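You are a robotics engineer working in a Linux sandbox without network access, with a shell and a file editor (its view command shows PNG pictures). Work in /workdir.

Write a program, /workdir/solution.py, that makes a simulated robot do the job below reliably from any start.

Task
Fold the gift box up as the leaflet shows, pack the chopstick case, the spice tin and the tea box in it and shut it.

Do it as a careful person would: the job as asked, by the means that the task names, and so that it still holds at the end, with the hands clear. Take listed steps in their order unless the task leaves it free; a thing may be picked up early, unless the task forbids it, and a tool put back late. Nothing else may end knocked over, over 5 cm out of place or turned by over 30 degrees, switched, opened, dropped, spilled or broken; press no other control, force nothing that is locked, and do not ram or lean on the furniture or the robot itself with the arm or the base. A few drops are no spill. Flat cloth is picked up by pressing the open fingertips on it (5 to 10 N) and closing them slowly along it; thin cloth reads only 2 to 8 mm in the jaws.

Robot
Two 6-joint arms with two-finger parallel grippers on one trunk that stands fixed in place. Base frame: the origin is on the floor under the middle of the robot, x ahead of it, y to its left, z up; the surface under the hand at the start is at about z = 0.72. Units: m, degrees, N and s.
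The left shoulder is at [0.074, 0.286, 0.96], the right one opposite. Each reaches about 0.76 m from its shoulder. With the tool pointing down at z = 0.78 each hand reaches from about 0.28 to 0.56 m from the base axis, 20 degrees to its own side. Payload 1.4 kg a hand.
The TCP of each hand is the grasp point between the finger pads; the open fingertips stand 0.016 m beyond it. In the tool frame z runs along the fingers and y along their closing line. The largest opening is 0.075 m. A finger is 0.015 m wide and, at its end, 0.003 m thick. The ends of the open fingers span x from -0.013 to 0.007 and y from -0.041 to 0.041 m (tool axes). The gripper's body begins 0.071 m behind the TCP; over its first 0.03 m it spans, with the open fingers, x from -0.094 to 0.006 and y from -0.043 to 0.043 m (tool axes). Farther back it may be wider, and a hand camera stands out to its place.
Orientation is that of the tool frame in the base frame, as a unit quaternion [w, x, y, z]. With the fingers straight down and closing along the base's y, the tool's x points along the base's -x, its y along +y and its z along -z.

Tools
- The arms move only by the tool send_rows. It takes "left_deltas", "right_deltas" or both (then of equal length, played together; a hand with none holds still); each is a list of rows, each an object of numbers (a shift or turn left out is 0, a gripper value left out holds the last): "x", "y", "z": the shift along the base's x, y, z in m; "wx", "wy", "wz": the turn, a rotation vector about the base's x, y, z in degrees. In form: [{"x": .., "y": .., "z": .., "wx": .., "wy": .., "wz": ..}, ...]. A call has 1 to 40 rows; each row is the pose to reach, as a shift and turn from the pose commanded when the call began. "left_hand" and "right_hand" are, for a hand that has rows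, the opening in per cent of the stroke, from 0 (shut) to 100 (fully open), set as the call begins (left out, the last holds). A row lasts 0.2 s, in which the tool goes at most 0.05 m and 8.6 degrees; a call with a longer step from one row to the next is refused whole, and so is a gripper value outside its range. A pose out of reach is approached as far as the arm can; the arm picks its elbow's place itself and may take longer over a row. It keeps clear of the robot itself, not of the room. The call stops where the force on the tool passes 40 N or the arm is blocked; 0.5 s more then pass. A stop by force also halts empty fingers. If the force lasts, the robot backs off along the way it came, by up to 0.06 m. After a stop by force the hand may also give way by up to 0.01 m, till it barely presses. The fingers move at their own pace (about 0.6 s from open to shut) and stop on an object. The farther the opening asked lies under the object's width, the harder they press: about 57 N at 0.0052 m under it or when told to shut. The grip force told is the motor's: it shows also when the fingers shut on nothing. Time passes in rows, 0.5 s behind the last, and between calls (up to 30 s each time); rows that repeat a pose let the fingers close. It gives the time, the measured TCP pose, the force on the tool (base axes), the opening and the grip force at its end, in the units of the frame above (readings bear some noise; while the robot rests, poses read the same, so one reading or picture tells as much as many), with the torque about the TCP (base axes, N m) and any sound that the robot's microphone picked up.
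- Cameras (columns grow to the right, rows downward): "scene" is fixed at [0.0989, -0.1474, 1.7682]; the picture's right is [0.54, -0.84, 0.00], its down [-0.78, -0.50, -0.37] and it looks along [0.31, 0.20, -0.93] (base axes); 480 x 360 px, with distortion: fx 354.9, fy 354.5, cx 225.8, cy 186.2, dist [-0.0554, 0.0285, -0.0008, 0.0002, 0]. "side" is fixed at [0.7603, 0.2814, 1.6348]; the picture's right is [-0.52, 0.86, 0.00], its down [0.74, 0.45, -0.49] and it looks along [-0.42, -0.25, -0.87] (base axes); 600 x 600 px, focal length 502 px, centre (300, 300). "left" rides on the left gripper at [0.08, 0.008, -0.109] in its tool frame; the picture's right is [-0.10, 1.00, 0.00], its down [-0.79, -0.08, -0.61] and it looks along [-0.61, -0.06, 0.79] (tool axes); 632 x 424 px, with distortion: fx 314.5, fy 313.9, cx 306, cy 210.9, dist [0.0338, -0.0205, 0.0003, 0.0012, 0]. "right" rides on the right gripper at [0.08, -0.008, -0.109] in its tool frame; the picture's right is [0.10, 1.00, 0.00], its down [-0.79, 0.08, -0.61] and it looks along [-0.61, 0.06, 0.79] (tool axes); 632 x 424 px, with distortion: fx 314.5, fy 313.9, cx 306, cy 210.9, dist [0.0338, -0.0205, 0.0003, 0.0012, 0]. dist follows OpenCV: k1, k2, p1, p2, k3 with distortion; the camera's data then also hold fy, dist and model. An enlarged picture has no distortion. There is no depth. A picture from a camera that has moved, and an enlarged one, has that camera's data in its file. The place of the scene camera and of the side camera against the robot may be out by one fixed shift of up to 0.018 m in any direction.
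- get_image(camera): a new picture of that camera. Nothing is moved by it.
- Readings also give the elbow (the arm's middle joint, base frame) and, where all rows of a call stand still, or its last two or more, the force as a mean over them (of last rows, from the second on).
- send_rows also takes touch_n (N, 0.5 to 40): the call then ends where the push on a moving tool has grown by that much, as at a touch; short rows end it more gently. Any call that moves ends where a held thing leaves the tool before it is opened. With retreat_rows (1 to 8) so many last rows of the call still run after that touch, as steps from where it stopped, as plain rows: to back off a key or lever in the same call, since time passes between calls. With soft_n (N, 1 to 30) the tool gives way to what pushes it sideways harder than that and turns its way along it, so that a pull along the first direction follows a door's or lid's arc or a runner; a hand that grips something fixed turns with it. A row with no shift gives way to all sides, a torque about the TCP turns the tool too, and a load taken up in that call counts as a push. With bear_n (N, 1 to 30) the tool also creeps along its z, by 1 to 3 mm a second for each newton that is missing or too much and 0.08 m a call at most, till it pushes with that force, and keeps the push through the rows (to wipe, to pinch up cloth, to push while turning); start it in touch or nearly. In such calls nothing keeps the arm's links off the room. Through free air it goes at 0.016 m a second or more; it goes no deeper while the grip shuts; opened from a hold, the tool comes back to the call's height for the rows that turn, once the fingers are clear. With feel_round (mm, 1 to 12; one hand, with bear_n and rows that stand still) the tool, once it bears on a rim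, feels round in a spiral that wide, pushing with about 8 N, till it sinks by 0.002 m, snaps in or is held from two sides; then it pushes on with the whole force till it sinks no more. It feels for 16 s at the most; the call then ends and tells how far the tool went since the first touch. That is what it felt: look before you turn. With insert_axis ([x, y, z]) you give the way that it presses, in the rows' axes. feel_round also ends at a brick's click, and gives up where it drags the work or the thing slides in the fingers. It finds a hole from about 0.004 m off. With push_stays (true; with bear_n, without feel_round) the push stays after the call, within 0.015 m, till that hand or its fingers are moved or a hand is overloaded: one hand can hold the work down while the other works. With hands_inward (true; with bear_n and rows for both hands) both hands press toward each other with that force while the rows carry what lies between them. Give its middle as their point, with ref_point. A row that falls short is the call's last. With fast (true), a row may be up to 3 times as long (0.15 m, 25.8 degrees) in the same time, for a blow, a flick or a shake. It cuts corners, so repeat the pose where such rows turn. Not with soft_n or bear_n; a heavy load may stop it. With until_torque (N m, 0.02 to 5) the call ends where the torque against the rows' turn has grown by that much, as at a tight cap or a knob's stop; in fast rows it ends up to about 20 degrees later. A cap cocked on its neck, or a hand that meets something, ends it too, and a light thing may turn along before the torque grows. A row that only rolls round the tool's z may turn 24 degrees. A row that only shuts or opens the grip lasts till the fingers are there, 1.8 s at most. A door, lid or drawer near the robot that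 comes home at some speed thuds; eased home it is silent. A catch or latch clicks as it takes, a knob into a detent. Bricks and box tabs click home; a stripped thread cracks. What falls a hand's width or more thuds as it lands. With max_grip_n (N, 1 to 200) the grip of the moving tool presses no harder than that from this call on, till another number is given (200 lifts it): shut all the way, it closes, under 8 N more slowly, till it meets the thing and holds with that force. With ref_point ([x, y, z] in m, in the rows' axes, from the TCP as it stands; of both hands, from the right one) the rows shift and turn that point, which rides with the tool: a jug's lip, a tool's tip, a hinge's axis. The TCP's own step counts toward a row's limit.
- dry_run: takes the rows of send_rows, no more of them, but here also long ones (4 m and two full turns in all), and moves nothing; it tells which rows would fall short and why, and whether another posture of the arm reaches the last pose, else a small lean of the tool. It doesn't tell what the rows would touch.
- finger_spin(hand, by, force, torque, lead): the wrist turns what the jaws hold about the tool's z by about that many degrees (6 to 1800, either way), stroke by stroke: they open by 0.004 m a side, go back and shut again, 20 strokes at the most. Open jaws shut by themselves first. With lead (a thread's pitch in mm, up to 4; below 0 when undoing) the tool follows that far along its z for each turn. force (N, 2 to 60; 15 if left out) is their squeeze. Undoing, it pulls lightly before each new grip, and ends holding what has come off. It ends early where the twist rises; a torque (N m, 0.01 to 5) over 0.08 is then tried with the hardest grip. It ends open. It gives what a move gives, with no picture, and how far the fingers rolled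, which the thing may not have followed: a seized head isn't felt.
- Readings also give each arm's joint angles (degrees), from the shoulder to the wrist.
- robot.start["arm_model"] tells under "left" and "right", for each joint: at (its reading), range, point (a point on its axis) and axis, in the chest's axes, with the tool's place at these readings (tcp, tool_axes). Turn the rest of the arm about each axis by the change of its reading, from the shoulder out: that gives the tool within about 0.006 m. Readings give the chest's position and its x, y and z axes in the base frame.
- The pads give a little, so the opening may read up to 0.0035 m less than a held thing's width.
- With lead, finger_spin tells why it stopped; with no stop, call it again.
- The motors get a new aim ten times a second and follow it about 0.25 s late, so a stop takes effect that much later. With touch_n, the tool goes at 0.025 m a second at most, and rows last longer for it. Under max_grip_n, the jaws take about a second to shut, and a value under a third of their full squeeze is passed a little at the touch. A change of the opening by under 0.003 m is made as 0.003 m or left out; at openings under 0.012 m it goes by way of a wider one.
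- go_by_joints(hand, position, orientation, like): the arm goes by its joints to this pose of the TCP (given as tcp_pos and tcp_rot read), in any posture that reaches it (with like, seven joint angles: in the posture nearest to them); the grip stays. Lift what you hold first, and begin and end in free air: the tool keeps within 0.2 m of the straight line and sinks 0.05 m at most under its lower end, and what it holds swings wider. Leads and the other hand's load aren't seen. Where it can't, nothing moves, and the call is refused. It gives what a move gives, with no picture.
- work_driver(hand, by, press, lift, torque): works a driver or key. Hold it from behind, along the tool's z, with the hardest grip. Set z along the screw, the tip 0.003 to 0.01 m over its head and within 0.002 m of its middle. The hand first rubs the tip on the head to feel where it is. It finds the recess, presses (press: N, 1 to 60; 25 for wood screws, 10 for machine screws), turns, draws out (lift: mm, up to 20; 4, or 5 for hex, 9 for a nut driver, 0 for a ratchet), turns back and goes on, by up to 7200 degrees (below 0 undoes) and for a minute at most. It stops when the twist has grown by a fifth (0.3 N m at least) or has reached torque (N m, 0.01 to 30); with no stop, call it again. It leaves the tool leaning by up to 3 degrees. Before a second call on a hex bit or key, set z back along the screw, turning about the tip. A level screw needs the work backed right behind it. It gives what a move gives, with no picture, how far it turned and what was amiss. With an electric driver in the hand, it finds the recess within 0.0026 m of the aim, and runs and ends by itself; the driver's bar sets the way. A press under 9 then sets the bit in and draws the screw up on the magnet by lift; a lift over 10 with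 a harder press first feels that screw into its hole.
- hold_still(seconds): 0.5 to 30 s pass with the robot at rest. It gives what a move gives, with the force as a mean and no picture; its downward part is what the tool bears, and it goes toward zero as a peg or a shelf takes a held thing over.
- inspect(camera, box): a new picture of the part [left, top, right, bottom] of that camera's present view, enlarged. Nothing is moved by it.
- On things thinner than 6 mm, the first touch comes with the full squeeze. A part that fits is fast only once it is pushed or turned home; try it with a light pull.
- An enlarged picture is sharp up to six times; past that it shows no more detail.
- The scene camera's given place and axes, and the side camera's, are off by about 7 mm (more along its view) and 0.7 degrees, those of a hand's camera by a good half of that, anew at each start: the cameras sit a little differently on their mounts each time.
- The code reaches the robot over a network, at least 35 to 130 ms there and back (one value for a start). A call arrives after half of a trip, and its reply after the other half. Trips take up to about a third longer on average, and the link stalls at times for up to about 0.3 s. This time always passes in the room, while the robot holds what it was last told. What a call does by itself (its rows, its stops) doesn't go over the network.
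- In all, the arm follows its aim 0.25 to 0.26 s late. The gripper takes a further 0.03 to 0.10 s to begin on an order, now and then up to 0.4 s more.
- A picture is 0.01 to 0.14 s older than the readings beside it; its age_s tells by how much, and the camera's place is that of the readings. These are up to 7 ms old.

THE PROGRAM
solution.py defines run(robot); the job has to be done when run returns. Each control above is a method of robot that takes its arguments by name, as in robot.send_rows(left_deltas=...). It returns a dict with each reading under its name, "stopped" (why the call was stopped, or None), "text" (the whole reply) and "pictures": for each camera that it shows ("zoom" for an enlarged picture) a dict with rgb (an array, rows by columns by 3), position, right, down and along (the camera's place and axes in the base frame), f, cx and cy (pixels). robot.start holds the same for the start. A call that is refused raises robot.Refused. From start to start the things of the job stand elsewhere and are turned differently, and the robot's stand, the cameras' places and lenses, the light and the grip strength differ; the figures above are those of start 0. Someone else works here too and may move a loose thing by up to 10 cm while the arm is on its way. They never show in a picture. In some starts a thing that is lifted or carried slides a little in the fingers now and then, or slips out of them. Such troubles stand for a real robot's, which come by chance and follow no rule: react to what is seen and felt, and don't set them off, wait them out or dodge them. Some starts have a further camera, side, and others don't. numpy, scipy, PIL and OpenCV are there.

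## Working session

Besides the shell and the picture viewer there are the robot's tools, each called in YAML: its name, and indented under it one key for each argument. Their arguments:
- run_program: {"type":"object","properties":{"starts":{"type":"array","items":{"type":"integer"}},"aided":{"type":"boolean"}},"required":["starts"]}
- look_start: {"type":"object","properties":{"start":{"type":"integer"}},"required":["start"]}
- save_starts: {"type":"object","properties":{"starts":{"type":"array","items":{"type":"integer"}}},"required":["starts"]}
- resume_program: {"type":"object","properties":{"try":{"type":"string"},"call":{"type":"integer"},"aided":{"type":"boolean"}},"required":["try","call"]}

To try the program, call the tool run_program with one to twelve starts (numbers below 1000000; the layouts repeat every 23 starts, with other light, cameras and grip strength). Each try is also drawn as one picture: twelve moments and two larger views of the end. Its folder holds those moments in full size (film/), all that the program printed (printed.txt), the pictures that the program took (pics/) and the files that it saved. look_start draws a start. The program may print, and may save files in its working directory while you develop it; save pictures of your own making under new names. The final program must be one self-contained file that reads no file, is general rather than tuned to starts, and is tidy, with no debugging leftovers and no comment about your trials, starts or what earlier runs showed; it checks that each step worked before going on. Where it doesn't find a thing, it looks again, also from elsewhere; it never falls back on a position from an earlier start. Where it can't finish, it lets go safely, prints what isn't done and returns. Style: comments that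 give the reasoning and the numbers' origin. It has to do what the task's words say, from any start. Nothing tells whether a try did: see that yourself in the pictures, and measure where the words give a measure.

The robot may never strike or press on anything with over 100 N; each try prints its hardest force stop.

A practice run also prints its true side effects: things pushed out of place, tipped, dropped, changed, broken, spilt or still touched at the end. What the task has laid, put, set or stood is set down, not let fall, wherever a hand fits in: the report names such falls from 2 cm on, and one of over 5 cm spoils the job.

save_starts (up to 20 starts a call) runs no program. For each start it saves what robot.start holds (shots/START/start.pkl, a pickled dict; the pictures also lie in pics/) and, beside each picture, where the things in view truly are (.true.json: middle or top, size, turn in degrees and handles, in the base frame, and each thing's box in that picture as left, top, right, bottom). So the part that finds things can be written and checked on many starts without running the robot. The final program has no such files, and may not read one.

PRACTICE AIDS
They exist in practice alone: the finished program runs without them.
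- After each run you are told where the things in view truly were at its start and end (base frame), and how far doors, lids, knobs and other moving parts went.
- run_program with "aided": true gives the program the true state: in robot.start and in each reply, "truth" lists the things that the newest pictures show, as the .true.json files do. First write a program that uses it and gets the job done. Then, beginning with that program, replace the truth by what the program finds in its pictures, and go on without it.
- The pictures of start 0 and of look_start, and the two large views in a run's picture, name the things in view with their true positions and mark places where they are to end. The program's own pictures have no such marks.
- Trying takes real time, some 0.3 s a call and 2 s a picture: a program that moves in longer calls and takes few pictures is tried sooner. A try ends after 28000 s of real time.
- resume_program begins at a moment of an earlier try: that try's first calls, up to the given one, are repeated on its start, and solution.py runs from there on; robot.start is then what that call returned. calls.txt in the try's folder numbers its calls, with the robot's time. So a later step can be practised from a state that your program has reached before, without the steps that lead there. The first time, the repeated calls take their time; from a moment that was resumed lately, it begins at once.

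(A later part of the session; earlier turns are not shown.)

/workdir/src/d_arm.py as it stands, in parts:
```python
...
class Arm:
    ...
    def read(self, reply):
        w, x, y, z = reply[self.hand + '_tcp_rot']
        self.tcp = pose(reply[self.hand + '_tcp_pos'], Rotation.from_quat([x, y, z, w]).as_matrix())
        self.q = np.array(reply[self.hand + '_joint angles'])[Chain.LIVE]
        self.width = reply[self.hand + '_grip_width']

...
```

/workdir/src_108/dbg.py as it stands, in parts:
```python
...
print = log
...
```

```bash
cd /workdir; cat > src/cmp <<'EOF'
#!/usr/bin/env python3
# cmp OLD [NEW]: per-function diff of two source dirs with docstrings and comments taken out
import ast,sys,glob,difflib
def load(d):
    t=ast.parse(''.join(open(f).read()+'\n' for f in sorted(glob.glob('/workdir/%s/[a-h]_*.py'%d)))); out={}
    for n in ast.walk(t):
        if isinstance(n,(ast.FunctionDef,ast.ClassDef,ast.Module)) and ast.get_docstring(n): n.body=n.body[1:] or [ast.Pass()]
    for n in t.body:
        if isinstance(n,ast.ClassDef):
            c='G' if n.name in('Mover','Rig','Packer','Job','Blank','Walls','Lid','Worker','Folder') else n.name
            for m in n.body: out.setdefault(c+'.'+getattr(m,'name','_'),[]).extend(ast.unparse(m).split('\n'))
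        else: out.setdefault(getattr(n,'name','_'),[]).extend(ast.unparse(n).split('\n'))
    return out
A,B=load(sys.argv[1]),load((sys.argv[2:] or ['src'])[0])
for k in dict.fromkeys([*A,*B]):
    d=[l for l in difflib.unified_diff(A.get(k,[]),B.get(k,[]),n=0,lineterm='') if l[0] in '+-' and l[:3] not in('+++','---')]
    if d: print('==',k); print('\n'.join(l[0]+l[1:].strip()[:170] for l in d))
EOF
chmod +x src/cmp; src/cmp src_108 | wc
```

```text
    170    1068    7594
```

```bash
cd /workdir; src/cmp src_108
```

```text
== _
+STROKE = 0.075
-END = {-1: 'front', 1: 'back'}
+ENDS = ('front', 'back')
+CARD = 1.6
== Solid.__init__
+self.points, self.share, self.information = (0, 0, None)
== Solid.posed
-def posed(self, T=None, angles={}):
+def posed(self, T=None, angles=()):
-other.T, other.angle = (self.T if T is None else T, {**self.angle, **angles})
+other.T, other.angle = (self.T if T is None else T, {**self.angle, **dict(angles)})
== Solid.hit
-start, way = (apply(inv(F), eye), rays @ F[:3, :3])
-t = (self.thick / 2 - start[2]) / (way[:, 2] + 1e-12)
-first = np.where((t > 0) & (t < first) & self.within(hull, start + t[:, None] * way), t, first)
+origin, way = (apply(inv(F), eye), rays @ F[:3, :3])
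+t = (self.thick / 2 - origin[2]) / (way[:, 2] + 1e-12)
+first = np.where((t > 0) & (t < first) & self.within(hull, origin + t[:, None] * way), t, first)
== View.__init__
+self.warmth = self.tint = self.red = None
== View.colour
-if thing.name == 'gift box':
+if not isinstance(thing, Item):
== View.edges
-normals = unit(self.project(P + 0.001 * np.cross(face, out)) - pixels)[:, ::-1] * (-1, 1) * np.sign(front)[:, None]
+along = unit(self.project(P + 0.001 * np.cross(face, out)) - pixels)
+normals = along[:, ::-1] * (-1, 1) * np.sign(front)[:, None]
== fit
-def fit(views, thing, reaches, loose=(0.02, 0.02, 0, 0, 0, 10), hinges={}, camera=(0,) * 6, screen=None):
-spread = np.r_[camera, loose, list(hinges.values())]
+def fit(views, thing, reaches, loose=(0.02, 0.02, 0, 0, 0, 10), hinges=(), camera=(0,) * 6, screen=None):
+spread = np.r_[camera, loose, [5] * len(hinges)]
-trials = [model(x + 0.001 * e) for e in np.eye(len(x))]
+probes = [model(x + 0.001 * e) for e in np.eye(len(x))]
-J = np.stack([((view.project(other.place(panels, points), mount @ shift) - pixels) * normals).sum(1) for other, shift in trials], 1) * 1000.0
+J = np.stack([((view.project(other.place(panels, points), mount @ shift) - pixels) * normals).sum(1) for other, shift in probes], 1) * 1000.0
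== G.__init__
-self.robot, self.heard = (robot, [])
+self.robot = robot
-self.box = Solid('gift box', PANELS, 1.6, 0.0)
+self.box = Solid('gift box', PANELS, CARD, 0.0)
-self.scene, self.skew, self.wood = (View(robot.start['pictures']['scene']), np.eye(4), {})
-self.bounds, self.doubts, self.locked, self.moving = (None, (), set(), [])
+self.heard = []
+self.moving = []
+def __init__(self, robot):
+super().__init__(robot)
+self.scene = View(robot.start['pictures']['scene'])
+self.skew = np.eye(4)
+self.wood = {}
+self.bounds = None
+self.locked = set()
+self.doubts = []
== G.call
-raise Failed(str(refusal))
+raise Failed(str(refusal)) from refusal
== G.move
-def move(self, paths, speed=0.18, spin=40, jaws={}, rest=1, squeeze=None):
+def move(self, paths, speed=0.18, spin=40, jaws=(), rest=1, squeeze=None):
-options = {a.hand + '_hand': float(np.clip(width / 0.075 * 100, 0, 100)) for a, width in jaws.items()}
+options = {a.hand + '_hand': float(np.clip(width / STROKE * 100, 0, 100)) for a, width in dict(jaws).items()}
== G.confirm
-def confirm(self, a, limit):
+@staticmethod
+def confirm(a, limit):
== G.gauge
-trunk = apply(a.base, (0, 0, 0.855))
+beam, half = (apply(a.base, (0, 0, 0.855)), (0.18, 0.42, 0.035))
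-to_trunk = norm(np.maximum(abs(P - trunk) - (0.18, 0.42, 0.035), 0), axis=1)
+to_trunk = norm(np.maximum(abs(P - beam) - half, 0), axis=1)
== G.reach
-if clearance(nodes[1])[3] < 0.01 and (not other.force.any()) and (not other.parked):
-self.reach(other, other.park)
+to_things, _, _, to_other = clearance(nodes[1])
+if to_things < -0.009:
+raise Failed(f'something is in the way of the {a.hand} hand')
+if to_other < 0.01 and (not other.force.any()) and (not other.parked):
+self.park(other)
-if ends[1][1][0] < -0.012:
-raise Failed(f'something is in the way of the {a.hand} hand')
== G.watch
-return self.look(a.hand)
+view = self.look(a.hand)
+self.park(a)
+return view
== G.find_blank
-view = self.look('scene')
-self.bounds = table_bounds(view)
-box = search([view], self.box.posed(pose((0.45, 0, TABLE))), (0.25, 0.35), range(0, 360, 5), 0.005)[0]
-view = self.zoom(box, 0.03)
-given = inv(self.skew) @ view.T
-box = fit([view], box, (20, 12, 6, 4, 3, 3), camera=(0.012,) * 3 + (0.7,) * 3)
-if box.share < 0.4:
-raise Failed('the flat box is not in view')
-self.box, self.skew = (box, view.T @ inv(given))
+views, middle = ([self.look('scene')], vec(0.45, 0, TABLE))
+self.bounds = table_bounds(views[0])
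+for a in (None, *self.both):
+if a:
+views.append(self.watch(a, middle))
+box = search(views, self.box.posed(pose(middle)), (0.25, 0.35), range(0, 360, 5), 0.005)[0]
+view = self.zoom(box, 0.03)
+given = inv(self.skew) @ view.T
+box = fit([view], box, (20, 12, 6, 4, 3, 3), camera=(0.012,) * 3 + (0.7,) * 3)
+if box.share >= 0.4:
+self.box, self.skew = (box, view.T @ inv(given))
+return
+raise Failed('the flat box is not in view')
== G.calibrate
-while len(poses) < 40:
+for _ in range(2000):
-poses += [(T, q)] * bool(clearance(q).min() > 0.05)
+if clearance(q).min() > 0.05:
+poses.append((T, q))
+if len(poses) == 40:
+break
+else:
+raise Failed(f'the {a.hand} hand cannot get a view of the box')
-self.reach(a, a.park)
-self.locate()
+self.park(a)
+self.study()
== G.fitted
-swaying = [name for name in (*walls, 'lid', 'tuck flap') if box.angle[name]]
-return fit(views, box, (24, 16, 10, 6, 4, 3), hinges=dict.fromkeys((*swaying, *hinges), 5))
+swaying = [name for name in (*walls, 'lid', 'tuck flap') if box.angle[name] and name not in hinges]
+return fit(views, box, (24, 16, 10, 6, 4, 3), hinges=(*swaying, *hinges))
== G.locate
-box = max(box, self.fitted(self.box, views), key=lambda box: box.points * (box.share >= 0.4))
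+box = max(box, self.fitted(self.box, views), key=lambda seen: seen.points * (seen.share >= 0.4))
== G.resolve
-self.doubts = ()
+self.doubts = []
== G.study
-self.park(a)
-self.box = max((self.fitted(box, views) for box in guesses), key=lambda box: box.points)
+self.box = max((self.fitted(box, views) for box in guesses), key=lambda seen: seen.points)
== G.spot
-seen = max((fit(views, start, (12, 8, 4, 3), screen=self.box) for start in (guess, shape)), key=lambda fitted: fitted.points)
+seen = max((fit(views, first, (12, 8, 4, 3), screen=self.box) for first in (guess, shape)), key=lambda fitted: fitted.points)
== G.find
-places = [(None, None)] + [(a, vec(0.4, -a.s * y, TABLE)) for y in (0, 0.35) for a in self.both]
-for a, place in places:
+anywhere = item.posed(pose((0.5, 0, TABLE + item.height)))
+for a, place in [(None, None)] + [(a, vec(0.4, -a.s * y, TABLE)) for y in (0, 0.35) for a in self.both]:
-self.park()
-guess = search([view], item.posed(pose((0.5, 0, TABLE + item.height))), (0.35, 0.62), range(0, 180, 10))[0]
+guess = search([view], anywhere, (0.35, 0.62), range(0, 180, 10))[0]
== G.slide
-offset = np.clip((inv(held.T) @ seen.T)[0, 3], -0.015, 0.015)
-a.load = a.load.posed(before @ pose(vec(offset * (seen.share > 0.4))))
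+if seen.share > 0.4:
+a.load = a.load.posed(before @ pose(vec(np.clip((inv(held.T) @ seen.T)[0, 3], -0.015, 0.015))))
== G.put
-if a.width < a.load.width - 0.006:
+if not a.laden:
== G.pull
-a = min(self.both, key=lambda a: norm(a.outward(p)))
+a = min(self.both, key=lambda arm: norm(arm.outward(p)))
== G.set_aside
-spots.sort(key=lambda spot: np.dot(gap(spot.T, item.T), (1, 0.001)))
+spots.sort(key=lambda there: np.dot(gap(there.T, item.T), (1, 0.001)))
== G.rise
+def rise(self, a, height):
+self.move({a: [a.wanted, raised(a.wanted, TABLE + height - a.wanted[2, 3])]})
== Arm.laden
+@property
+def laden(self):
+return self.load is not None and self.width > self.load.width - 0.006
```

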